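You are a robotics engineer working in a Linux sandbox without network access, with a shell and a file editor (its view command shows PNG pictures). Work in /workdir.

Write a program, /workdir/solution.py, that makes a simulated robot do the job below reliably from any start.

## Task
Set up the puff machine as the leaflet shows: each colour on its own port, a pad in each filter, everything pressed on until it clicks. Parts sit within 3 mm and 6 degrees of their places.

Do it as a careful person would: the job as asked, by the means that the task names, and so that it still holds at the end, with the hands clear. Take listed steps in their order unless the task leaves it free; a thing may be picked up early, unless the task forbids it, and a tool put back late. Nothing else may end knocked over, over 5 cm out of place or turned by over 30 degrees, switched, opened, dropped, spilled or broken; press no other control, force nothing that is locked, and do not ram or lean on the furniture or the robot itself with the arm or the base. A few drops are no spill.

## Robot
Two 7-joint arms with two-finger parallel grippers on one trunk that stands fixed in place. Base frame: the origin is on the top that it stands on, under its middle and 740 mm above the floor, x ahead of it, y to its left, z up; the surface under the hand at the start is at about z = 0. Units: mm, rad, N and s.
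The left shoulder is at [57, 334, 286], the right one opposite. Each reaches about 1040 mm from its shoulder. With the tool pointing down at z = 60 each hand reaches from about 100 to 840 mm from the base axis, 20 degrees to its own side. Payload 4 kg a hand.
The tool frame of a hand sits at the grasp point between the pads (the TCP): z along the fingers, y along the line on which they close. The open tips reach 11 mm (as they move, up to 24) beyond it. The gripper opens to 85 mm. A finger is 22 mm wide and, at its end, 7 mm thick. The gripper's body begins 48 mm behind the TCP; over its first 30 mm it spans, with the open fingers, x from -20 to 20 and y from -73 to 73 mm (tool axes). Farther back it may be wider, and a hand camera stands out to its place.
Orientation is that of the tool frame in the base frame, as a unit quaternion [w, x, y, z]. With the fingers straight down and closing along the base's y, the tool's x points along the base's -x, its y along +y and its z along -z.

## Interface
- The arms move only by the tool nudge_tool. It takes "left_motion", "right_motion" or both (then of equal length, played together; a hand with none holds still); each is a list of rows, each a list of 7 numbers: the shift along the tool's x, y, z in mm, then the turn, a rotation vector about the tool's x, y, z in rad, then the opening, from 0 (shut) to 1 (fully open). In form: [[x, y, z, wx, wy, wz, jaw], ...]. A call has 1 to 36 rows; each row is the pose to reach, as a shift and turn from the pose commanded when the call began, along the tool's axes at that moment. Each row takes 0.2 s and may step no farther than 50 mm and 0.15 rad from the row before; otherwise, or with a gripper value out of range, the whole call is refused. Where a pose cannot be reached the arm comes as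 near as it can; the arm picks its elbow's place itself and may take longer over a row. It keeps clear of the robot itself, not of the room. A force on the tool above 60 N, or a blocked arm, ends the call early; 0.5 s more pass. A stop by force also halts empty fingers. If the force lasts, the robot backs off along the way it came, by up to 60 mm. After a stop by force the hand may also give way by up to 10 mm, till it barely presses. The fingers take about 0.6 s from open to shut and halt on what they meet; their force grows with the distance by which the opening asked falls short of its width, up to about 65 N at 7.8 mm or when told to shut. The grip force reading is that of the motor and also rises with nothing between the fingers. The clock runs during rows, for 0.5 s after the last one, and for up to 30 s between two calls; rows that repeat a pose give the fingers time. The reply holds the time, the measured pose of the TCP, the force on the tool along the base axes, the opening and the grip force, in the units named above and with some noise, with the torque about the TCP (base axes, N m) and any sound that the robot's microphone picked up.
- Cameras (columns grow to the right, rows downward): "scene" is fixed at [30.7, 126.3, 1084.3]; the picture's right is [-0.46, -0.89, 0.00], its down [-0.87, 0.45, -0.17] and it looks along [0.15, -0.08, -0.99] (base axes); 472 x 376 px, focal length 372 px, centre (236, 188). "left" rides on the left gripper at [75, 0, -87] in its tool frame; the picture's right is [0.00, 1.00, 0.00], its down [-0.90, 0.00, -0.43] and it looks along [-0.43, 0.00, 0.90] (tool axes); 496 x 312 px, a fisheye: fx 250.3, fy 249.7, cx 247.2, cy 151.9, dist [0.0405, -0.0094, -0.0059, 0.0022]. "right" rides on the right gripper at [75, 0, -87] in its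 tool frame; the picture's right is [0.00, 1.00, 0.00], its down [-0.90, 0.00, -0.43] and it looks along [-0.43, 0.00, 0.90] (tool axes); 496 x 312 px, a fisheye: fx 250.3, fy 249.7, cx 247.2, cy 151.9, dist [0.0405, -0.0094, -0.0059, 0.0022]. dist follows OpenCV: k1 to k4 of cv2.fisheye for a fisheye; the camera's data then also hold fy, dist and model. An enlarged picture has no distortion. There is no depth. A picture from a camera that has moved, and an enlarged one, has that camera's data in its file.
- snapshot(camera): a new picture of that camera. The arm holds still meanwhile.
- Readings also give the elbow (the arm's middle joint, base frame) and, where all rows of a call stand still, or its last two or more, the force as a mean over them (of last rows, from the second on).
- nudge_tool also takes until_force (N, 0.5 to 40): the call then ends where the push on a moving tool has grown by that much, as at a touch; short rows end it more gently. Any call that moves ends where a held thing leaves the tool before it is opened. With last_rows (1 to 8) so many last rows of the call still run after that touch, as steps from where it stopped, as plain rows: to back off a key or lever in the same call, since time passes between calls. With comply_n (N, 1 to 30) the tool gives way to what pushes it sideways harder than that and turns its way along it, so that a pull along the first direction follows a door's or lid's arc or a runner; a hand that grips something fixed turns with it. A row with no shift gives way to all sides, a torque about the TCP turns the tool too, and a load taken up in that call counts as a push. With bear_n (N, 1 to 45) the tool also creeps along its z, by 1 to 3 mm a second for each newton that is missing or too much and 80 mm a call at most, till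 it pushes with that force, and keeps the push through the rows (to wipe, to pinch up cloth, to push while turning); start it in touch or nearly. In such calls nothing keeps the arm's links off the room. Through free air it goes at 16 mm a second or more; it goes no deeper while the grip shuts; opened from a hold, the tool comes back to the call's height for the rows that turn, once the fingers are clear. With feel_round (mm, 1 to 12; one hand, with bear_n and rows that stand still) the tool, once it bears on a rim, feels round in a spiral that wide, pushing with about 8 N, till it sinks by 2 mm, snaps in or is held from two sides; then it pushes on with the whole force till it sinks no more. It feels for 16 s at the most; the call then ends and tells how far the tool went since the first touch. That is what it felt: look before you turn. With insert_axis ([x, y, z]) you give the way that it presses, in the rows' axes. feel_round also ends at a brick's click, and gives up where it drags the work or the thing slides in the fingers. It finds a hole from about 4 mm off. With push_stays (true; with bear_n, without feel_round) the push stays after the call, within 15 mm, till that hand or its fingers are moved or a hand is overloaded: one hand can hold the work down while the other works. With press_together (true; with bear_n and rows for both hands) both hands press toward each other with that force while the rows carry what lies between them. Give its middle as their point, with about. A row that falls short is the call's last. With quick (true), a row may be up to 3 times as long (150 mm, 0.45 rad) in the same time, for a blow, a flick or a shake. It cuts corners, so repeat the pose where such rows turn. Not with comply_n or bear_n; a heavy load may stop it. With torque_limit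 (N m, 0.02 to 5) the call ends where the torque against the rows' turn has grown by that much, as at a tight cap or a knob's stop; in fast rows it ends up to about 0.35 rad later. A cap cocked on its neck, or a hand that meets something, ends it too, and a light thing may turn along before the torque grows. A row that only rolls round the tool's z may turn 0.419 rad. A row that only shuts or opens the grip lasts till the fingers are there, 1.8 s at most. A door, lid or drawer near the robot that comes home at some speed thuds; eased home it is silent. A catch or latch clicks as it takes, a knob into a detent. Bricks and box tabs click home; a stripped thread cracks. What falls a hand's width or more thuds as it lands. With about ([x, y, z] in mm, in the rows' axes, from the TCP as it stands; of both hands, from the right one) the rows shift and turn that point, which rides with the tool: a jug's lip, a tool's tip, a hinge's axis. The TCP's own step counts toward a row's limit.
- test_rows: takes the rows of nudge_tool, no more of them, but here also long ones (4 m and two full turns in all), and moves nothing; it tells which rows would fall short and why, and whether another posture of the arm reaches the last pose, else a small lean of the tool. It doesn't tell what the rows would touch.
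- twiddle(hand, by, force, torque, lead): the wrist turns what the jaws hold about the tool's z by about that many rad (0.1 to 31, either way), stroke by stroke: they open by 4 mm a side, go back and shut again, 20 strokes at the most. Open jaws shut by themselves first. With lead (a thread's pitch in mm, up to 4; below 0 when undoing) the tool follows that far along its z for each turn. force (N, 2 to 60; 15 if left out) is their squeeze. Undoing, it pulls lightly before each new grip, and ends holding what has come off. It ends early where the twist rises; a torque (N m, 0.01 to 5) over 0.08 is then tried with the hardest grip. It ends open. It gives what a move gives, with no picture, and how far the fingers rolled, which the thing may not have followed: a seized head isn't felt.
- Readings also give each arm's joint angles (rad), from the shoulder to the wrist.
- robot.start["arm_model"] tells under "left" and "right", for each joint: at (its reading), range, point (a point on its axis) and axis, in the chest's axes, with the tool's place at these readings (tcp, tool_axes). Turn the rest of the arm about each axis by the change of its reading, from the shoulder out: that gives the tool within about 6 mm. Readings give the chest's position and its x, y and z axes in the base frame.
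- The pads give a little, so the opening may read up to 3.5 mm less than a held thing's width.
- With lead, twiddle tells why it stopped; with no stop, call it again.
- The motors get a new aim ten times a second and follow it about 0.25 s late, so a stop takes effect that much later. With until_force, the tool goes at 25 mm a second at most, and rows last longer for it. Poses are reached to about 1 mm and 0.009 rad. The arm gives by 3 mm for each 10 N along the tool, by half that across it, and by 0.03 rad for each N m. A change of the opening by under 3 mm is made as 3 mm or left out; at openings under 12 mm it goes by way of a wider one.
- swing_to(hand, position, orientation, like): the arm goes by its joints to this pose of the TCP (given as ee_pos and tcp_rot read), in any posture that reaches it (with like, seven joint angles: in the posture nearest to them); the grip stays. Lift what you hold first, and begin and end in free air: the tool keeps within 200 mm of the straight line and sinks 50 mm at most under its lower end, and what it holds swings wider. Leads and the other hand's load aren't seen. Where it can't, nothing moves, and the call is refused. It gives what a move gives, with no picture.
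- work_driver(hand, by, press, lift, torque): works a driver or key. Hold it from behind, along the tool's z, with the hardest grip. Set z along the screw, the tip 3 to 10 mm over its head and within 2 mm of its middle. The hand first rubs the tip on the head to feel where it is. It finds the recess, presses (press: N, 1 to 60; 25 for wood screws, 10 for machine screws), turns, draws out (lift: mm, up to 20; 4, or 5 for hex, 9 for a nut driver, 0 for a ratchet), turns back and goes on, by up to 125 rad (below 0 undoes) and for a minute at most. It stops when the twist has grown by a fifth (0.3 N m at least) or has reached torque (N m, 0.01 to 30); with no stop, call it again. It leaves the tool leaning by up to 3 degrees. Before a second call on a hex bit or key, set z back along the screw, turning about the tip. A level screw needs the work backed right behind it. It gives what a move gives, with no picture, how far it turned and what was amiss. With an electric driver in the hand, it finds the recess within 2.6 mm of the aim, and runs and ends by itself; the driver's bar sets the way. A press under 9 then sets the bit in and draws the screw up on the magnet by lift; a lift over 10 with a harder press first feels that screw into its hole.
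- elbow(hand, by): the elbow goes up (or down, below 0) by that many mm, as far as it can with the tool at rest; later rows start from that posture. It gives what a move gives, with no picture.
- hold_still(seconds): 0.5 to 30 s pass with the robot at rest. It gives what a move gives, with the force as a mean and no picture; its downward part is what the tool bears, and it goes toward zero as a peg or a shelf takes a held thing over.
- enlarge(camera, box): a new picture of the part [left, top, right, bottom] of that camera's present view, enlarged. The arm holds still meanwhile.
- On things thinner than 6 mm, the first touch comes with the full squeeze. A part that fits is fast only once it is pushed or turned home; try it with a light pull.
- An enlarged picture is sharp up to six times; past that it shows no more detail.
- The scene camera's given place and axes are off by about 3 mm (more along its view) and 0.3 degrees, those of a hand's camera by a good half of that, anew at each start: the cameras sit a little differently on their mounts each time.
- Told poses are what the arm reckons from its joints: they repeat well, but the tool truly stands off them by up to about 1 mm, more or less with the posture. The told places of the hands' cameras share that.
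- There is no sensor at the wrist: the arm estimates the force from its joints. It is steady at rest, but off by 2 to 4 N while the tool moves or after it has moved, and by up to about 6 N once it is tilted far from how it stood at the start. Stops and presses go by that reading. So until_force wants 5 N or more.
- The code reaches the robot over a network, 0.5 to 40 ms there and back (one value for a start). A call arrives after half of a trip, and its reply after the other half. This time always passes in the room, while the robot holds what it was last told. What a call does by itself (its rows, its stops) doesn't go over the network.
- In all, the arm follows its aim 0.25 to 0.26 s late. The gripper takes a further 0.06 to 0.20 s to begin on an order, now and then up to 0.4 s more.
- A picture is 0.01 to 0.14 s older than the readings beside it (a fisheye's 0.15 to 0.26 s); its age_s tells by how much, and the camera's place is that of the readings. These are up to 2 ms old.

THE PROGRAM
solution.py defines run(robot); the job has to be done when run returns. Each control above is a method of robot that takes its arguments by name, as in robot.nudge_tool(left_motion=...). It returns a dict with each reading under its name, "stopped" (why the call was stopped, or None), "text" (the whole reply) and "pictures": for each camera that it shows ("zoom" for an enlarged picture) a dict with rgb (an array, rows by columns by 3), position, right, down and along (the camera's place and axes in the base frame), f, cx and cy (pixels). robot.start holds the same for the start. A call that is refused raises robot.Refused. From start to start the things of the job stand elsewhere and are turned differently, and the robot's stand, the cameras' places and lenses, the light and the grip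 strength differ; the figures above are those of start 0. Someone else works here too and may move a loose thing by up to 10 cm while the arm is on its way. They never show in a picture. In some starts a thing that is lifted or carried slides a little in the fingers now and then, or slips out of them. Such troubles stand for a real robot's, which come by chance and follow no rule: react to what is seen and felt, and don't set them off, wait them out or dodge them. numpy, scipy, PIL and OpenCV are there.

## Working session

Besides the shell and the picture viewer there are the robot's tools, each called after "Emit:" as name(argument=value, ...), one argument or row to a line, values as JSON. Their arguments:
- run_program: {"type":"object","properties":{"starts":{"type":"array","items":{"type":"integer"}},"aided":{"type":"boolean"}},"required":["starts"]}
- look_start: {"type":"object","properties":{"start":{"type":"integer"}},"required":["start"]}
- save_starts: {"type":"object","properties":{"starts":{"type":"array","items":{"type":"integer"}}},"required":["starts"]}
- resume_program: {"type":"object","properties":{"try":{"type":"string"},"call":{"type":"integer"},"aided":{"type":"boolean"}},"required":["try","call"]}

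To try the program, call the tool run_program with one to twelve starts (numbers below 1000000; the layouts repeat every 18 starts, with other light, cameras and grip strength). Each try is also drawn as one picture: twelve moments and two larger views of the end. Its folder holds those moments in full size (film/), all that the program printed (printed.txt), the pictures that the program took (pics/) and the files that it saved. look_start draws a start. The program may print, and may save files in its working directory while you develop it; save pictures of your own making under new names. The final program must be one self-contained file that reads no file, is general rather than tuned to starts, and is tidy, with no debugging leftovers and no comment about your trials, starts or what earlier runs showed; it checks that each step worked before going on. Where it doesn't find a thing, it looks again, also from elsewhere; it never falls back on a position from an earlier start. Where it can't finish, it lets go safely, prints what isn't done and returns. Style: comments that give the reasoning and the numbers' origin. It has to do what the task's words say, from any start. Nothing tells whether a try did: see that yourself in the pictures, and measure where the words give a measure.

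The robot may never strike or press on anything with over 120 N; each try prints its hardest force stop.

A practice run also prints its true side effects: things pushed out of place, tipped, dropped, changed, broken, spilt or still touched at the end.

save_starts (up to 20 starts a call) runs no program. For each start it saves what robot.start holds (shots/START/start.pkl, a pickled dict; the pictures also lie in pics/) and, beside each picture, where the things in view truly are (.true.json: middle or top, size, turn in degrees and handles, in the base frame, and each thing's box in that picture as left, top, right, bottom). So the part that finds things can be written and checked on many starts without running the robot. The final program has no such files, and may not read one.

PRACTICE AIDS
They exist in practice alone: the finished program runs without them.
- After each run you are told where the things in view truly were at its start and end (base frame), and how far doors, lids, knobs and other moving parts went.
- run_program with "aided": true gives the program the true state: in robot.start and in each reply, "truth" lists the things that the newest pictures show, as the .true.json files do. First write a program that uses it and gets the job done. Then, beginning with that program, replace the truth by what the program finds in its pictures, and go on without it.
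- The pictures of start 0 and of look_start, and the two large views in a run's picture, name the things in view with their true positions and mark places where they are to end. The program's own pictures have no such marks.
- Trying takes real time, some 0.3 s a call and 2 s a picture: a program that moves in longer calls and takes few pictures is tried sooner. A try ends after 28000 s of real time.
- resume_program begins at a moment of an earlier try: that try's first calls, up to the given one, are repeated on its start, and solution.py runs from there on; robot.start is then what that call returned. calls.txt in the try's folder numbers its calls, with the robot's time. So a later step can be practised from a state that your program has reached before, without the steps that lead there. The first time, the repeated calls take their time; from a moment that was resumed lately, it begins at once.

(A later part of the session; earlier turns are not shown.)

View /workdir/dev/a.png

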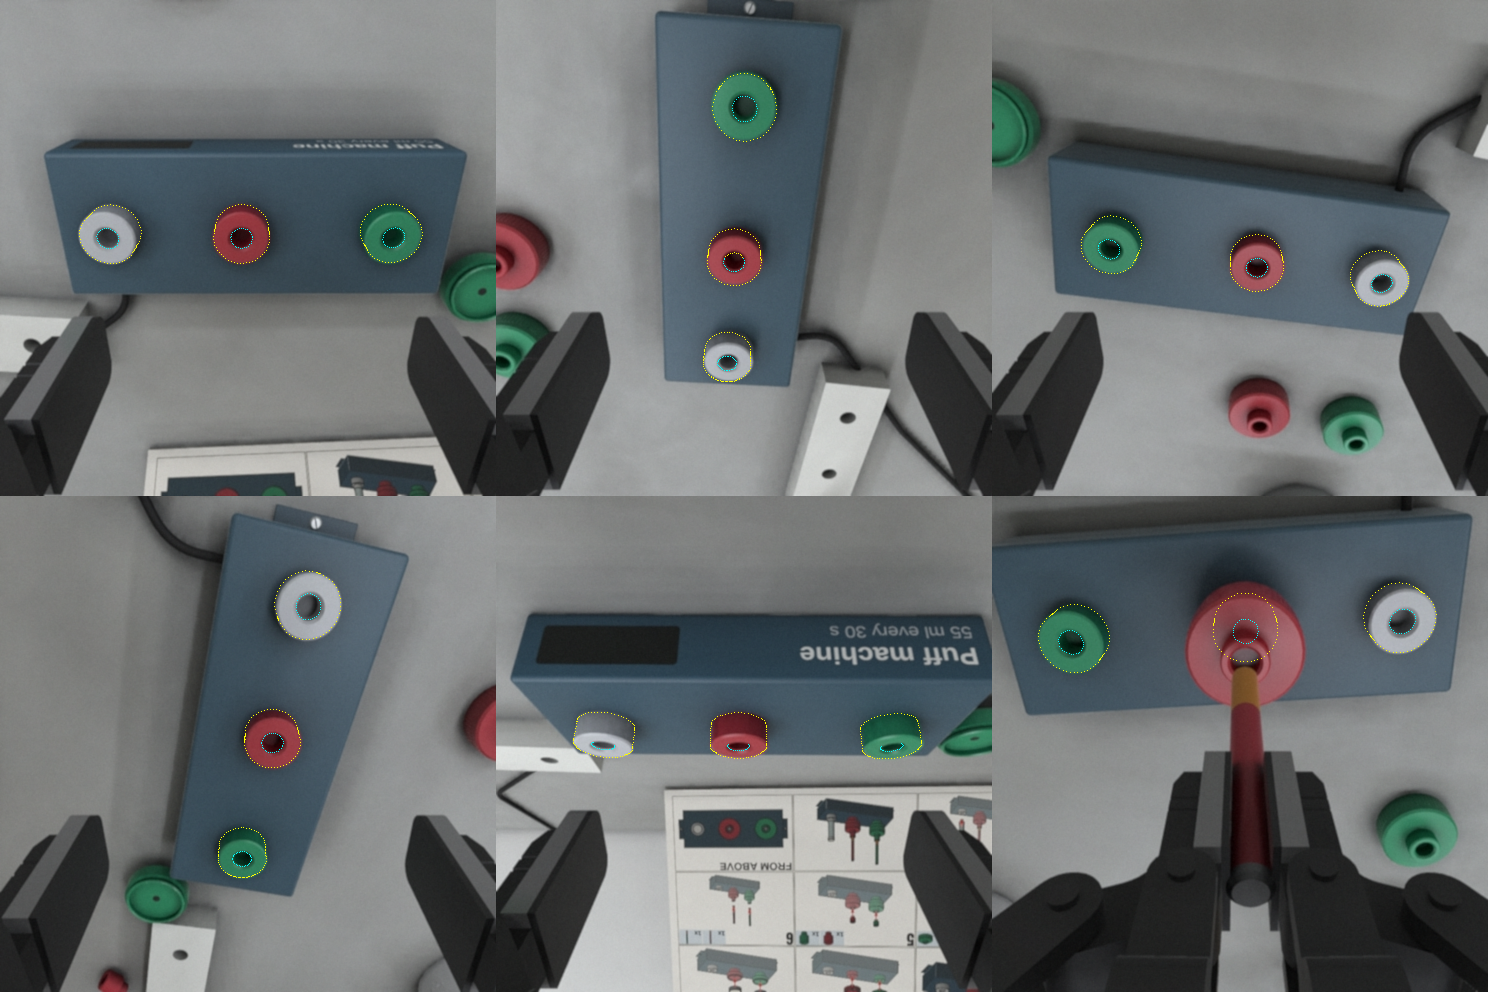

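```bash
cd /workdir && ls -la . dev src runs && cat src/a_head.py src/b_shapes.py
```

```text
.:
total 40
drwxr-xr-x  8 agent agent 4096 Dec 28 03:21 .
drwxr-xr-x 22 root  root  4096 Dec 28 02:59 ..
drwxr-xr-x  2 agent agent 4096 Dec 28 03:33 dev
drwxr-xr-x  2 agent agent 4096 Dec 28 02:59 pics
drwxr-xr-x 10 agent agent 4096 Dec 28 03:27 runs
drwxr-xr-x 20 agent agent 4096 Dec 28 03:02 shots
-rw-r--r--  1 agent agent 7538 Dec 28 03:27 solution.py
drwxr-xr-x  2 agent agent 4096 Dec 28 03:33 src
drwxr-xr-x  3 agent agent 4096 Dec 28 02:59 start0

dev:
total 8360
drwxr-xr-x 2 agent agent    4096 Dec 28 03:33 .
drwxr-xr-x 8 agent agent    4096 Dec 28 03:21 ..
-rw-r--r-- 1 agent agent 1773692 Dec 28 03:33 a.png
-rw-r--r-- 1 agent agent 1783118 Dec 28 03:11 b.png
-rw-r--r-- 1 agent agent    5343 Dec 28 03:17 base0.py
-rw-r--r-- 1 agent agent    1971 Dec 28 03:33 d1.py
-rw-r--r-- 1 agent agent    1133 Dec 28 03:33 dims.py
-rw-r--r-- 1 agent agent    1939 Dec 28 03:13 fit0.py
-rw-r--r-- 1 agent agent    2037 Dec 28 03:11 g1.py
-rw-r--r-- 1 agent agent     664 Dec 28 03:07 k0.py
-rw-r--r-- 1 agent agent     617 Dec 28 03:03 m.py
-rw-r--r-- 1 agent agent    1005 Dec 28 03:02 mont.py
-rw-r--r-- 1 agent agent 2517792 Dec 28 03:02 scenes0.png
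-rw-r--r-- 1 agent agent 2431524 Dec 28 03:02 scenes1.png

runs:
total 40
drwxr-xr-x 10 agent agent 4096 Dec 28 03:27 .
drwxr-xr-x  8 agent agent 4096 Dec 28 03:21 ..
drwxr-xr-x  4 agent agent 4096 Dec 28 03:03 002_start2
drwxr-xr-x  4 agent agent 4096 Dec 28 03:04 003_start0
drwxr-xr-x  4 agent agent 4096 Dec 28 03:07 004_start0
drwxr-xr-x  4 agent agent 4096 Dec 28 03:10 005_start0
drwxr-xr-x  4 agent agent 4096 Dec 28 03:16 006_start0
drwxr-xr-x  4 agent agent 4096 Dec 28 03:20 007_start0
drwxr-xr-x  4 agent agent 4096 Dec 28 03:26 008_start0
drwxr-xr-x  4 agent agent 4096 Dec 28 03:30 009_start0

src:
total 20
drwxr-xr-x 2 agent agent 4096 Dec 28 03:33 .
drwxr-xr-x 8 agent agent 4096 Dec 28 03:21 ..
-rw-r--r-- 1 agent agent 1969 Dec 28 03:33 a_head.py
-rw-r--r-- 1 agent agent 5158 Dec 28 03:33 b_shapes.py
"""Sets up the puff machine as its leaflet shows.

The leaflet's steps: a filter cup on each coloured port, a pad in each cup, a cover on each
cup, a seal in each cover, an e-cigarette in each seal, and the flow tube on the white port.

Every part is a body of revolution, so its pose is a foot point and an axis (pointing up once
it is fitted), and its turn about that axis is free. The program surveys the table with the
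hand cameras, calibrates them on the machine's ports, and then for each part: fits its model
to enlarged pictures, plans a grip that is clear of everything both on the table and on the
machine, measures the part in the fingers together with its socket, presses it on until it
snaps and looks at the result. Units: mm, rad, N; base frame unless said otherwise.
"""
import itertools

import cv2
import numpy as np
from scipy import ndimage
from scipy.spatial.transform import Rotation

EX, EY, EZ = np.eye(3)


class Trouble(Exception):
    """A step did not work; the text says what was seen or felt."""


def unit(v):
    v = np.asarray(v, float)
    return v / np.maximum(np.linalg.norm(v, axis=-1, keepdims=True), 1e-9)


def turn(vector):
    return Rotation.from_rotvec(vector).as_matrix()


def level(azimuth):
    return np.array([np.cos(azimuth), np.sin(azimuth), 0.0])


def angle(a, b):
    return float(np.arccos(np.clip(unit(a) @ unit(b), -1, 1)))


def apart(a, b):
    """Distance of two points as seen from above."""
    return float(np.hypot(a[0] - b[0], a[1] - b[1]))


def frame_of(axis):
    """A rotation whose z is the axis and whose y is level."""
    y = np.cross(EZ, axis)
    y = unit(y) if np.linalg.norm(y) > 1e-6 else EY
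    return np.column_stack([np.cross(y, axis), y, axis])


def shortest_turn(a, b):
    """The smallest rotation that takes direction a to direction b."""
    about = np.cross(a, b)
    about = unit(about) if np.linalg.norm(about) > 1e-6 else frame_of(a)[:, 1]
    return turn(about * angle(a, b))


# ---------------------------------------------------------------- what the things look like

class Shape:
    """A body of revolution.

    outline: (radius, height) corners from the axis at the foot round to the axis at the top.
    marks: those rings that show as clear edges inside the silhouette.
    drums: (radius, from, to) cylinders that enclose it, for clearances.
    painted: the heights between which it has its red or green colour.
    """
    CELL = 0.1

    def __init__(self, outline, marks, drums, painted=(-1, 999)):
        self.outline, self.drums, self.painted = np.array(outline, float), drums, painted
        self.radius, self.length = self.outline.max(axis=0)
        self.solid = np.zeros((int(self.length / self.CELL) + 4, int(self.radius / self.CELL) + 3), np.uint8)
        cv2.fillPoly(self.solid, [np.round(self.outline / self.CELL + (0, 1)).astype(np.int32)], 1)
        rings = sorted({ring for ring in outline if ring[0] > 0} | set(marks))
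        points = []
        for r, h in rings:
            count = int(20 + 2.2 * r)
            points += [(r, h, 2 * np.pi * (k + 0.5) / count, (r, h) in marks) for k in range(count)]
        self.rings = np.array(points)
        # Outer walls show as straight edges where the view grazes them.
        self.walls = np.array([(r0, h) for (r0, h0), (r1, h1) in zip(outline, outline[1:])
                               if r0 == r1 > 0 and h1 - h0 > 3 for h in np.arange(h0 + 1, h1 - 0.5, 1.5)])

    def contains(self, points):
        column = (np.hypot(points[..., 0], points[..., 1]) / self.CELL + 0.5).astype(int)
        row = (points[..., 2] / self.CELL + 1.5).astype(int)
        return self.solid[np.clip(row, 0, len(self.solid) - 1), np.minimum(column, self.solid.shape[1] - 1)] > 0

    def edges(self, eye):
        """Edges seen from the eye (all in the shape's own frame).

        Gives their points, their directions across edge and view (outward on the silhouette),
        and which of them lie on the silhouette.
        """
        r, h, around, marked = self.rings.T
        points = np.column_stack([r * np.cos(around), r * np.sin(around), h])
        along = np.column_stack([-np.sin(around), np.cos(around), 0 * h])
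        r, h = self.walls.T
        off_axis = np.hypot(eye[0], eye[1])
        r, h = r[r < off_axis - 3], h[r < off_axis - 3]
        for side in (-1, 1):
            around = np.arctan2(eye[1], eye[0]) + side * np.arccos(r / off_axis)
            points = np.vstack([points, np.column_stack([r * np.cos(around), r * np.sin(around), h])])
            along = np.vstack([along, np.tile(EZ, (len(r), 1))])
            marked = np.r_[marked, np.ones(len(r))]
        to_eye = unit(eye - points)
        across = unit(np.cross(along, to_eye))
        steps = np.r_[0:2:0.4, 2:12:1.0, 12:60:2.5]
        front, behind = [], []
        for side in (-0.25, 0.25):
            beside = (points + side * across)[:, None]
            front.append(self.contains(beside + steps[2:, None] * to_eye[:, None]).any(axis=1))
            behind.append(self.contains(beside - steps[:, None] * to_eye[:, None]).any(axis=1))
        free = [~(f | b) for f, b in zip(front, behind)]
        outer = free[0] != free[1]
        keep = outer | ((marked > 0) & ~(front[0] & front[1]))
        across[free[0]] *= -1
        return points[keep], across[keep], outer[keep]

    def lowest(self, axis):
        """Height of its lowest point over the foot when it points along the axis."""
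        return float((self.outline[:, 1] * axis[2] - self.outline[:, 0] * np.hypot(*axis[:2])).min())


# All measured on calibrated, enlarged pictures and checked against the finger gap.
SHAPES = {
    "cup": Shape([(0, 0), (5.2, 0), (6, 0.8), (6, 10), (22.5, 10), (24.5, 12), (24.5, 24), (22.3, 24),
                  (22.3, 28.3), (21.6, 29), (20.2, 29), (20.2, 24), (0, 24)],
                 [(20.2, 29), (3, 24)], [(6, 0, 10), (24.5, 10, 24), (22.3, 24, 29)]),
    "pad": Shape([(0, 0), (18.8, 0), (19.6, 0.8), (19.6, 13), (18.6, 14), (0, 14)],
                 [(17.5, 14), (17.5, 0)], [(19.7, 0, 14)]),
    "cover": Shape([(0, 14), (22.6, 14), (22.6, 0), (25.4, 0), (26, 0.6), (26, 17), (24.2, 19), (10.2, 19),
                    (10.2, 28.3), (9.5, 29), (7.4, 29), (6.2, 27.8), (6.2, 19), (0, 19)],
                   [(6.2, 27.8), (10.2, 28.3), (22.6, 0)], [(26, 0, 19), (10.2, 19, 29)]),
    "seal": Shape([(0, 0), (5.2, 0), (6, 0.8), (6, 9), (9.5, 9), (9.5, 24.2), (8.7, 25), (5.8, 25),
                   (4.8, 24), (4.8, 11), (0, 11)],
                  [(4.8, 24)], [(6, 0, 9), (9.5, 9, 25)]),
    "e-cigarette": Shape([(0, 0), (3.8, 0), (4.6, 0.8), (4.6, 103.2), (3.8, 104), (0, 104)],
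                         [(4.6, 28), (4.6, 101)], [(4.6, 0, 104)], painted=(28, 101)),
    "flow tube": Shape([(0, 0), (5.2, 0), (6, 0.8), (6, 10), (10.7, 10), (10.7, 20), (10, 20), (10, 82),
                        (10.7, 82), (10.7, 91), (9.7, 92), (0, 92)],
                       [(9.7, 92)], [(6, 0, 10), (10.8, 10, 92)]),
    "port": Shape([(0, 0), (16, 0), (16, 13), (15, 14), (7.4, 14), (6.2, 12.8), (6.2, 2), (0, 2)],
                  [(6.2, 12.8)], [(16, 0, 14)]),
}
```

```bash
cd /workdir && cat dev/base0.py dev/m.py dev/g1.py dev/dims.py dev/d1.py; cat solution.py
```

```text
import numpy as np, pickle, time
from scipy.spatial.transform import Rotation as Rot
def q2R(q): return Rot.from_quat([q[1],q[2],q[3],q[0]]).as_matrix()
def R2q(R):
    x,y,z,w=Rot.from_matrix(R).as_quat(); return [float(w),float(x),float(y),float(z)]
DOWN=np.diag([-1.,1,-1])
def Rz(a): return Rot.from_rotvec([0,0,a]).as_matrix()
def Ry(a): return Rot.from_rotvec([0,a,0]).as_matrix()
def Rx(a): return Rot.from_rotvec([a,0,0]).as_matrix()
class B:
    def __init__(s,robot):
        s.r=robot; s.st=dict(robot.start); s.jaw={'left':1.,'right':1.}; s.log=[]
    def up(s,r):
        s.st.update(r); s.last=r; return r
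    def pose(s,h): return np.array(s.st[h+'_ee_pos']),q2R(s.st[h+'_tcp_rot'])
    def move(s,h,p,R=None,jaw=None,step=45,hold=0,**kw):
        if jaw is not None: s.jaw[h]=jaw
        for it in range(3):
            p0,R0=s.pose(h)
            if R is None: R=R0
            d=R0.T@(np.array(p)-p0); w=Rot.from_matrix(R0.T@R).as_rotvec()
            n=int(max(1,np.ceil(np.linalg.norm(d)/step),np.ceil(np.linalg.norm(w)/0.14)))
            m=min(n,36-hold)
            rows=[[*map(float,d*k/n),*map(float,w*k/n),s.jaw[h]] for k in range(1,m+1)]
            rows+=[rows[-1]]*hold
            r=s.up(s.r.nudge_tool(**{h+'_motion':rows},**kw))
            if m==n or r['stopped']: break
        if r['stopped']: print('STOP',r['stopped'])
        return r
    def snap(s,h): return s.r.snapshot(camera=h)['pictures'][h]
    def zoom(s,h,box): return s.r.enlarge(camera=h,box=[int(b) for b in box])['pictures']['zoom']
def proj(c,P):
    d=np.asarray(P,float)-c['position']; x,y,z=d@c['right'],d@c['down'],d@c['along']
    if 'dist' in c:
        r=np.hypot(x,y); t=np.arctan2(r,z); k=c['dist']; td=t*(1+k[0]*t**2+k[1]*t**4+k[2]*t**6+k[3]*t**8)
        s=td/np.maximum(r,1e-9); return np.stack([c['cx']+c['f']*x*s,c['cy']+c['fy']*y*s],-1)
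    return np.stack([c['cx']+c['f']*x/z,c['cy']+c.get('fy',c['f'])*y/z],-1)
def look(b,h,P,yaw,pitch,dist,half=40,safe=200):
    R=Rz(yaw)@Ry(pitch)@DOWN
    al=np.array([-0.4317,0,0.902]); P=np.array(P,float)
    p=P-R@(np.array([75,0,-87])+al*dist)
    b.move(h,[p[0],p[1],max(p[2],safe)],R)
    b.move(h,p,R)
    print('look',P,p.round(),'err',(b.pose(h)[0]-p).round(1),b.st[h+'_joint angles'])
    c=b.snap(h); u=proj(c,P)
    z=b.zoom(h,[u[0]-half,u[1]-half,u[0]+half,u[1]+half])
    st={k:v for k,v in b.st.items() if k.startswith(h)}
    b.move(h,[p[0],p[1],max(p[2],safe)],R)
    return (P,c,z,st)
SG={'left':np.array([-1,1,1,1,1,1,1.]),'right':np.array([1,1,-1,1,-1,1,-1.])}
SH={'left':np.array([60,330,285.8]),'right':np.array([60,-330,285.8])}
L1,L2,L3=420.8,314.4,309.5
def ik(h,p,R,psi=0.):
    W=np.array(p)-L3*R[:,2]-SH[h]; d=np.linalg.norm(W)
    c=(d*d-L1*L1-L2*L2)/(2*L1*L2); t4=np.arccos(np.clip(c,-1,1))
    u=W/d; az=np.arctan2(W[1],W[0]); el=np.arctan2(np.hypot(W[0],W[1]),W[2])
    a=np.arctan2(L2*np.sin(t4),L1+L2*np.cos(t4))
    R3=Rot.from_rotvec(u*psi).as_matrix()@Rz(az)@Ry(el-a)
    def zyz(M,ref):
        b=np.arccos(np.clip(M[2,2],-1,1)); s=[]
        for sg in (1,-1):
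            s.append([np.arctan2(sg*M[1,2],sg*M[0,2]),sg*b,np.arctan2(sg*M[2,1],-sg*M[2,0])])
        return s
    A=min(zyz(R3,0),key=lambda s:abs(s[2]))
    Bq=min(zyz((R3@Ry(t4)).T@R@np.diag([-1,-1,1.]),0),key=lambda s:abs(s[0]))
    return np.array([*A,t4,*Bq])*SG[h],c
def swing(b,h,p,R):
    q,c=ik(h,p,R)
    try:
        r=b.up(b.r.swing_to(hand=h,position=[float(x) for x in p],orientation=R2q(R),like=[float(x) for x in q]))
    except b.r.Refused as e:
        print('REFUSED',e,q.round(2)); return False
    print('swing',q.round(2),np.round(r[h+'_joint angles'],2),r['stopped'],r['clock']); return True
def look(b,h,P,yaw,pitch,dist,half=40,safe=200):
    R=Rz(yaw)@Ry(pitch)@DOWN
    al=np.array([-0.4317,0,0.902]); P=np.array(P,float)
    p=P-R@(np.array([75,0,-87])+al*dist)
    if not swing(b,h,[p[0],p[1],max(p[2],safe)],R): return None
    b.move(h,p,R)
    print('look',P,p.round(),'err',(b.pose(h)[0]-p).round(1),b.st[h+'_joint angles'])
    c=b.snap(h); u=proj(c,P); u=np.clip(u,half,[496-half,312-half])
    z=b.zoom(h,[u[0]-half,u[1]-half,u[0]+half,u[1]+half])
    st={k:v for k,v in b.st.items() if k.startswith(h)}
    b.move(h,[p[0],p[1],max(p[2],safe)],R)
    return (P,c,z,st)
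def rep(b,h,tag):
    s=b.st; extra=[l for l in b.last['text'].split('\n') if not l.startswith(('left_','right_','chest','clock','left joints','right joints'))]
    print(tag,s['clock'],s[h+'_ee_pos'],'F',s[h+'_force'],'T',s[h+'_torque'],'gap',s[h+'_finger_gap'],s[h+'_grip_force'],extra)
def ext(g): return 11+np.sqrt(57.5**2-(g/2-5.7)**2)-44
def tr(b,name):
    print('   truth',[(t['centre'],t['tilt'],t['foot_top_z']) for t in b.st['truth'] if t['name']==name])
def fine(b,h,p,R):
    for i in range(2): b.move(h,p,R)
def down(b,h,d,n=None,**kw):
    p,R=b.pose(h); v=R.T@np.array([0,0,-d]); n=n or int(np.ceil(abs(d)/2))
    return b.up(b.r.nudge_tool(**{h+'_motion':[[*map(float,v*k/n),0,0,0,b.jaw[h]] for k in range(1,n+1)]},**kw))
def grip(b,h,j):
    b.jaw[h]=j; return b.up(b.r.nudge_tool(**{h+'_motion':[[0,0,0,0,0,0,j]]}))
def rep(b,h,tag):
    s=b.st; extra=[l[:60] for l in b.last['text'].split('\n') if not l.startswith(('left_','right_','chest','clock','left joints','right joints'))]
    print(tag,s[h+'_ee_pos'],'F',s[h+'_force'],'gap',s[h+'_finger_gap'],extra)
import sys,cv2,numpy as np
# montage: out cols scale files...
out=sys.argv[1]; cols=int(sys.argv[2]); sc=float(sys.argv[3]); fs=sys.argv[4:]
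ims=[]
for f in fs:
    im=cv2.imread(f); im=cv2.resize(im,None,fx=sc,fy=sc,interpolation=cv2.INTER_CUBIC if sc>1 else cv2.INTER_AREA)
    cv2.putText(im,'/'.join(f.split('/')[-3::2])[-28:],(3,12),0,0.4,(0,255,255),1); ims.append(im)
H=max(i.shape[0] for i in ims); W=max(i.shape[1] for i in ims)
rows=(len(ims)+cols-1)//cols
M=np.zeros((rows*H,cols*W,3),np.uint8)
for k,i in enumerate(ims): M[k//cols*H:k//cols*H+i.shape[0],k%cols*W:k%cols*W+i.shape[1]]=i
cv2.imwrite(out,M)
import sys; sys.path.insert(0,'dev')
from base0 import *
import cv2
def grid(c,O,U,V,ur,vr,sc,step):
    us=np.arange(ur[0],ur[1],1/sc); vs=np.arange(vr[1],vr[0],-1/sc)
    P=O+us[None,:,None]*U+vs[:,None,None]*V
    m=proj(c,P).astype(np.float32)-0.5
    im=cv2.remap(c['rgb'][:,:,::-1].copy(),m[...,0],m[...,1],cv2.INTER_CUBIC)
    im=(255*(im/255.)**0.65).astype(np.uint8)
    ov=im.copy()
    for u in range(int(np.ceil(ur[0]/step))*step,ur[1],step):
        x=int((u-ur[0])*sc); cv2.line(ov,(x,0),(x,im.shape[0]),(255,255,0),1); cv2.putText(im,str(u),(x,10),0,0.35,(0,255,255),1);cv2.putText(ov,str(u),(x,10),0,0.35,(0,255,255),1)
    for v in range(int(np.ceil(vr[0]/step))*step,vr[1],step):
        y=int((vr[1]-v)*sc); cv2.line(ov,(0,y),(im.shape[1],y),(255,255,0),1); cv2.putText(im,str(v),(0,y),0,0.35,(0,255,255),1);cv2.putText(ov,str(v),(0,y),0,0.35,(0,255,255),1)
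    return cv2.addWeighted(im,0.7,ov,0.3,0)
def tile(ims,cols):
    H=max(i.shape[0] for i in ims); W=max(i.shape[1] for i in ims); rows=(len(ims)+cols-1)//cols
    M=np.zeros((rows*H,cols*W,3),np.uint8)
    for k,i in enumerate(ims): M[k//cols*H:k//cols*H+i.shape[0],k%cols*W:k%cols*W+i.shape[1]]=i
    return M
Z=np.array([0,0,1.])
def side(c,P,ur,vr,sc,step):
    d=np.array([P[0],P[1],0.])-c['position']; d[2]=0; d/=np.linalg.norm(d)
    return grid(c,np.array([P[0],P[1],0.]),np.cross(d,Z),Z,ur,vr,sc,step)
if __name__=='__main__':
    o=pickle.load(open('runs/005_start0/out.pkl','rb'))
    ims=[side(o[6][2],[146,-19],(-32,32),(-12,42),10,5),side(o[7][2],[214,-291],(-32,32),(-12,42),10,5),side(o[8][2],[405.5,-201],(-55,55),(10,115),5,10)]
    ims.append(grid(o[5][2],np.array([155,64,29.]),np.array([1,0,0.]),np.array([0,1,0.]),(-16,16),(-14,14),19,2))
    cv2.imwrite('dev/a.png',tile(ims,2))
    g=pickle.load(open('runs/005_start0/grip.pkl','rb')); ims=[]
    for k,(c,z,p,R,gap) in enumerate(g):
        print(gap)
        ims.append(grid(z,p,R[:,0] if k==0 else R[:,1],-R[:,2],(-100,110),(-35,230),3,10))
    cv2.imwrite('dev/b.png',tile(ims,3))
import sys,json,glob,cv2
sys.path.insert(0,'dev')
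for f in ('a_head','b_shapes'): exec(open(f'src/{f}.py').read())
from base0 import proj
from g1 import tile
from scipy.optimize import least_squares
np.set_printoptions(precision=2,suppress=True,linewidth=150)
def load(f):
    c=json.load(open(f+'.json')); c={k:(np.array(v) if isinstance(v,list) else v) for k,v in c.items()}
    c['rgb']=cv2.imread(f+'.png')[:,:,::-1].copy(); return c
def fixed(c,v):
    c=dict(c); A=np.column_stack([c['right'],c['down'],c['along']]); c['position']=c['position']+A@v[:3]
    A=A@turn(v[3:6]*1e-3); c['right'],c['down'],c['along']=A.T; c['f']=c['f']*(1+v[6]*1e-2); return c
def search(c,X,M,reach):
    s=np.linspace(-reach-0.3,reach+0.3,41); uv=(proj(c,X[:,None]+s[None,:,None]*M[:,None])-0.5).astype(np.float32)
    im=cv2.GaussianBlur(c['rgb'].astype(np.float32),(0,0),1.0)
    p=cv2.remap(im,uv[...,0],uv[...,1],cv2.INTER_CUBIC,borderMode=cv2.BORDER_REPLICATE)
    g=np.linalg.norm(ndimage.gaussian_filter1d(p,1.5,axis=1,order=1),axis=2)/(s[1]-s[0])
    k=np.clip(g.argmax(1),1,39); ok=(g.argmax(1)==k)&(g.max(1)>15); return s[k],ok,g.max(1)
exec(open('dev/dims.py').read())
fs=[f'runs/005_start0/pics/{n:03d}_zoom' for n in (5,12,18,24,30)]+[f'runs/004_start0/pics/{n:03d}_zoom' for n in (6,11,17)]+['runs/008_start0/pics/154_zoom','runs/009_start0/pics/172_zoom']
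cams=[load(f) for f in fs]
sh=SHAPES['port']
x=np.r_[315.3,15.4,315,92.4,315,179,40,0,np.zeros(7)]; x[8]=-2
for free_f in (0,1):
  for it,reach in enumerate((2.5,2,1.5,1,0.8,0.8)):
    obs=[]
    for ci,c0 in enumerate(cams):
        c=fixed(c0,x[8:])
        for k in range(3):
            if ci>=8 and k==1: continue
            F=np.r_[x[2*k:2*k+2],x[6]]; P,M,outer=sh.edges(c['position']-F); P,M=P[outer&(P[:,2]>1)],M[outer&(P[:,2]>1)]
            s,ok,g=search(c,P+F,M,reach); uv=proj(c,P+F+s[:,None]*M); n=proj(c,P+F+M)-proj(c,P+F); n/= (n**2).sum(1,keepdims=True)
            obs.append((ci,k,P[ok],uv[ok],n[ok]))
    def res(x):
        r=[]
        for ci,k,P,uv,n in obs:
            Q=P*[1+x[7]/16,1+x[7]/16,1]+np.r_[x[2*k:2*k+2],x[6]]
            r.append(((proj(fixed(cams[ci],x[8:]),Q)-uv)*n).sum(1))
        return np.concatenate(r+[x[8:11]*0.1,x[11:14]*0.06,x[14:]*(0.01 if free_f else 100)])
    f=least_squares(res,x,loss='soft_l1',f_scale=0.3); x=f.x
  print(x,np.median(np.abs(f.fun)),np.linalg.norm(np.diff(x[:6].reshape(3,2),axis=0),axis=1))
ims=[]
for c0 in cams[:5]+cams[8:9]:
    c=fixed(c0,x[8:]); im=c['rgb'][:,:,::-1].copy()
    for k in range(3):
        F=np.r_[x[2*k:2*k+2],x[6]]; P,M,outer=sh.edges(c['position']-F)
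        for u,o in zip(proj(c,P+F),outer):
            if 0<=u.min() and u.max()<495: im[int(u[1]),int(u[0])]=(0,255,255) if o else (255,255,0)
    ims.append(im)
cv2.imwrite('dev/a.png',tile(ims,3))
import pickle
for s in range(0,18,3):
    d=pickle.load(open(f'shots/{s}/start.pkl','rb'))
    from base0 import q2R
    for h in ('left','right'):
        R=q2R(d[h+'_tcp_rot']); c=d['pictures'][h]; print(s,h,R.T@(c['position']-d[h+'_ee_pos']),R.T@c['along'],c['f'],c['cx'],c['cy'],c['rgb'].shape)
import numpy as np, pickle, time
from scipy.spatial.transform import Rotation as Rot
def q2R(q): return Rot.from_quat([q[1],q[2],q[3],q[0]]).as_matrix()
def R2q(R):
    x,y,z,w=Rot.from_matrix(R).as_quat(); return [float(w),float(x),float(y),float(z)]
DOWN=np.diag([-1.,1,-1])
def Rz(a): return Rot.from_rotvec([0,0,a]).as_matrix()
def Ry(a): return Rot.from_rotvec([0,a,0]).as_matrix()
def Rx(a): return Rot.from_rotvec([a,0,0]).as_matrix()
class B:
    def __init__(s,robot):
        s.r=robot; s.st=dict(robot.start); s.jaw={'left':1.,'right':1.}; s.log=[]
    def up(s,r):
        s.st.update(r); s.last=r; return r
    def pose(s,h): return np.array(s.st[h+'_ee_pos']),q2R(s.st[h+'_tcp_rot'])
    def move(s,h,p,R=None,jaw=None,step=45,hold=0,**kw):
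        if jaw is not None: s.jaw[h]=jaw
        for it in range(3):
            p0,R0=s.pose(h)
            if R is None: R=R0
            d=R0.T@(np.array(p)-p0); w=Rot.from_matrix(R0.T@R).as_rotvec()
            n=int(max(1,np.ceil(np.linalg.norm(d)/step),np.ceil(np.linalg.norm(w)/0.14)))
            m=min(n,36-hold)
            rows=[[*map(float,d*k/n),*map(float,w*k/n),s.jaw[h]] for k in range(1,m+1)]
            rows+=[rows[-1]]*hold
            r=s.up(s.r.nudge_tool(**{h+'_motion':rows},**kw))
            if m==n or r['stopped']: break
        if r['stopped']: print('STOP',r['stopped'])
        return r
    def snap(s,h): return s.r.snapshot(camera=h)['pictures'][h]
    def zoom(s,h,box): return s.r.enlarge(camera=h,box=[int(b) for b in box])['pictures']['zoom']
def proj(c,P):
    d=np.asarray(P,float)-c['position']; x,y,z=d@c['right'],d@c['down'],d@c['along']
    if 'dist' in c:
        r=np.hypot(x,y); t=np.arctan2(r,z); k=c['dist']; td=t*(1+k[0]*t**2+k[1]*t**4+k[2]*t**6+k[3]*t**8)
        s=td/np.maximum(r,1e-9); return np.stack([c['cx']+c['f']*x*s,c['cy']+c['fy']*y*s],-1)
    return np.stack([c['cx']+c['f']*x/z,c['cy']+c.get('fy',c['f'])*y/z],-1)
def look(b,h,P,yaw,pitch,dist,half=40,safe=200):
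    R=Rz(yaw)@Ry(pitch)@DOWN
    al=np.array([-0.4317,0,0.902]); P=np.array(P,float)
    p=P-R@(np.array([75,0,-87])+al*dist)
    b.move(h,[p[0],p[1],max(p[2],safe)],R)
    b.move(h,p,R)
    print('look',P,p.round(),'err',(b.pose(h)[0]-p).round(1),b.st[h+'_joint angles'])
    c=b.snap(h); u=proj(c,P)
    z=b.zoom(h,[u[0]-half,u[1]-half,u[0]+half,u[1]+half])
    st={k:v for k,v in b.st.items() if k.startswith(h)}
    b.move(h,[p[0],p[1],max(p[2],safe)],R)
    return (P,c,z,st)
SG={'left':np.array([-1,1,1,1,1,1,1.]),'right':np.array([1,1,-1,1,-1,1,-1.])}
SH={'left':np.array([60,330,285.8]),'right':np.array([60,-330,285.8])}
L1,L2,L3=420.8,314.4,309.5
def ik(h,p,R,psi=0.):
    W=np.array(p)-L3*R[:,2]-SH[h]; d=np.linalg.norm(W)
    c=(d*d-L1*L1-L2*L2)/(2*L1*L2); t4=np.arccos(np.clip(c,-1,1))
    u=W/d; az=np.arctan2(W[1],W[0]); el=np.arctan2(np.hypot(W[0],W[1]),W[2])
    a=np.arctan2(L2*np.sin(t4),L1+L2*np.cos(t4))
    R3=Rot.from_rotvec(u*psi).as_matrix()@Rz(az)@Ry(el-a)
    def zyz(M,ref):
        b=np.arccos(np.clip(M[2,2],-1,1)); s=[]
        for sg in (1,-1):
            s.append([np.arctan2(sg*M[1,2],sg*M[0,2]),sg*b,np.arctan2(sg*M[2,1],-sg*M[2,0])])
        return s
    A=min(zyz(R3,0),key=lambda s:abs(s[2]))
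    Bq=min(zyz((R3@Ry(t4)).T@R@np.diag([-1,-1,1.]),0),key=lambda s:abs(s[0]))
    return np.array([*A,t4,*Bq])*SG[h],c
def swing(b,h,p,R):
    q,c=ik(h,p,R)
    try:
        r=b.up(b.r.swing_to(hand=h,position=[float(x) for x in p],orientation=R2q(R),like=[float(x) for x in q]))
    except b.r.Refused as e:
        print('REFUSED',e,q.round(2)); return False
    print('swing',q.round(2),np.round(r[h+'_joint angles'],2),r['stopped'],r['clock']); return True
def look(b,h,P,yaw,pitch,dist,half=40,safe=200):
    R=Rz(yaw)@Ry(pitch)@DOWN
    al=np.array([-0.4317,0,0.902]); P=np.array(P,float)
    p=P-R@(np.array([75,0,-87])+al*dist)
    if not swing(b,h,[p[0],p[1],max(p[2],safe)],R): return None
    b.move(h,p,R)
    print('look',P,p.round(),'err',(b.pose(h)[0]-p).round(1),b.st[h+'_joint angles'])
    c=b.snap(h); u=proj(c,P); u=np.clip(u,half,[496-half,312-half])
    z=b.zoom(h,[u[0]-half,u[1]-half,u[0]+half,u[1]+half])
    st={k:v for k,v in b.st.items() if k.startswith(h)}
    b.move(h,[p[0],p[1],max(p[2],safe)],R)
    return (P,c,z,st)
def rep(b,h,tag):
    s=b.st; extra=[l for l in b.last['text'].split('\n') if not l.startswith(('left_','right_','chest','clock','left joints','right joints'))]
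    print(tag,s['clock'],s[h+'_ee_pos'],'F',s[h+'_force'],'T',s[h+'_torque'],'gap',s[h+'_finger_gap'],s[h+'_grip_force'],extra)
def ext(g): return 11+np.sqrt(57.5**2-(g/2-5.7)**2)-44
def tr(b,name):
    print('   truth',[(t['centre'],t['tilt'],t['foot_top_z']) for t in b.st['truth'] if t['name']==name])
def fine(b,h,p,R):
    for i in range(2): b.move(h,p,R)
def down(b,h,d,n=None,**kw):
    p,R=b.pose(h); v=R.T@np.array([0,0,-d]); n=n or int(np.ceil(abs(d)/2))
    return b.up(b.r.nudge_tool(**{h+'_motion':[[*map(float,v*k/n),0,0,0,b.jaw[h]] for k in range(1,n+1)]},**kw))
def grip(b,h,j):
    b.jaw[h]=j; return b.up(b.r.nudge_tool(**{h+'_motion':[[0,0,0,0,0,0,j]]}))
def rep(b,h,tag):
    s=b.st; extra=[l[:60] for l in b.last['text'].split('\n') if not l.startswith(('left_','right_','chest','clock','left joints','right joints'))]
    print(tag,s[h+'_ee_pos'],'F',s[h+'_force'],'gap',s[h+'_finger_gap'],extra)
def run(robot):
    b=B(robot); out=[]; h='right'; Z=np.array([0,0,1.])
    T=np.array([315,92.3,0.])
    def shot(box=[170,130,326,286]):
        z=b.zoom(h,box); out.append((z,{k:v for k,v in b.st.items() if k.startswith(h)}))
    def press(name,n,fmax=40):
        for i in range(n):
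            down(b,h,2,n=2); rep(b,h,'p')
            if b.st[h+'_force'][2]>fmax or b.st['stopped'] or 'snap' in b.last['text']: break
        shot(); tr(b,name)
        down(b,h,-0.4*b.st[h+'_force'][2]); rep(b,h,'ease')
    b.jaw[h]=38/85; down(b,h,-130,n=3); swing(b,h,[480,-306,200],Rz(-3.1)@DOWN); b.move(h,[480,-306,130],Rz(-3.1)@DOWN); b.snap(h); t=[t for t in b.r.snapshot(camera=h)['truth'] if t['name']=='green seal'][0]; print(t); shot([200,110,300,210])
    a=Rz(np.radians(t['yaw']-90))[:,0]; c=np.array([*t['centre'][:2],9.5]); foot=c-12.5*a
    z=(-a-Z)/2**.5; x=(-a+Z)/2**.5; R=np.stack([x,np.cross(z,x),z],1)
    p=foot+23*a-8.3*Z-24.4*z+11*x
    b.jaw[h]=38/85; grip(b,h,38/85)
    swing(b,h,p+Z*200,R); fine(b,h,p+Z*50,R); shot(); fine(b,h,p,R); rep(b,h,'at'); shot()
    grip(b,h,0); rep(b,h,'grip'); fh=R.T@(foot-p); ah=R.T@a
    b.move(h,p+Z*170,R); shot(); tr(b,'green seal')
    l=Rz(np.radians(-70))[:,0]; z=(-l-Z)/2**.5; x=(l-Z)/2**.5; R2=np.stack([x,np.cross(z,x),z],1); print(R2@ah)
    p2=T+Z*97-R2@fh
    swing(b,h,p2+Z*100,R2); fine(b,h,p2+Z*6,R2); rep(b,h,'above, mouth z %.1f'%p2[2]); shot(); tr(b,'green seal')
    down(b,h,18,until_force=7); rep(b,h,'touch'); press('green seal',16)
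    grip(b,h,38/85); down(b,h,-70,n=3); shot(); tr(b,'green seal')
    # e-cig
    R=Rz(np.radians(-184))@DOWN; p=np.array([407,-179,108-15.]); grip(b,h,28/85)
    swing(b,h,p+Z*130,R); fine(b,h,p+Z*50,R); shot(); fine(b,h,p,R); grip(b,h,0); rep(b,h,'grip')
    down(b,h,-30,n=6); down(b,h,-130,n=4); shot([140,60,356,276]); tr(b,'red e-cigarette')
    p2=T+Z*(112+89); b.move(h,p2+Z*50,R); fine(b,h,p2+Z*6,R); rep(b,h,'above, mouth z %.1f'%p2[2]); shot([140,60,356,276]); tr(b,'red e-cigarette')
    down(b,h,22,until_force=7); rep(b,h,'touch'); press('red e-cigarette',16)
    grip(b,h,42/85); down(b,h,-70,n=3); shot(); tr(b,'red e-cigarette')
    pickle.dump(out,open('out.pkl','wb'))
```

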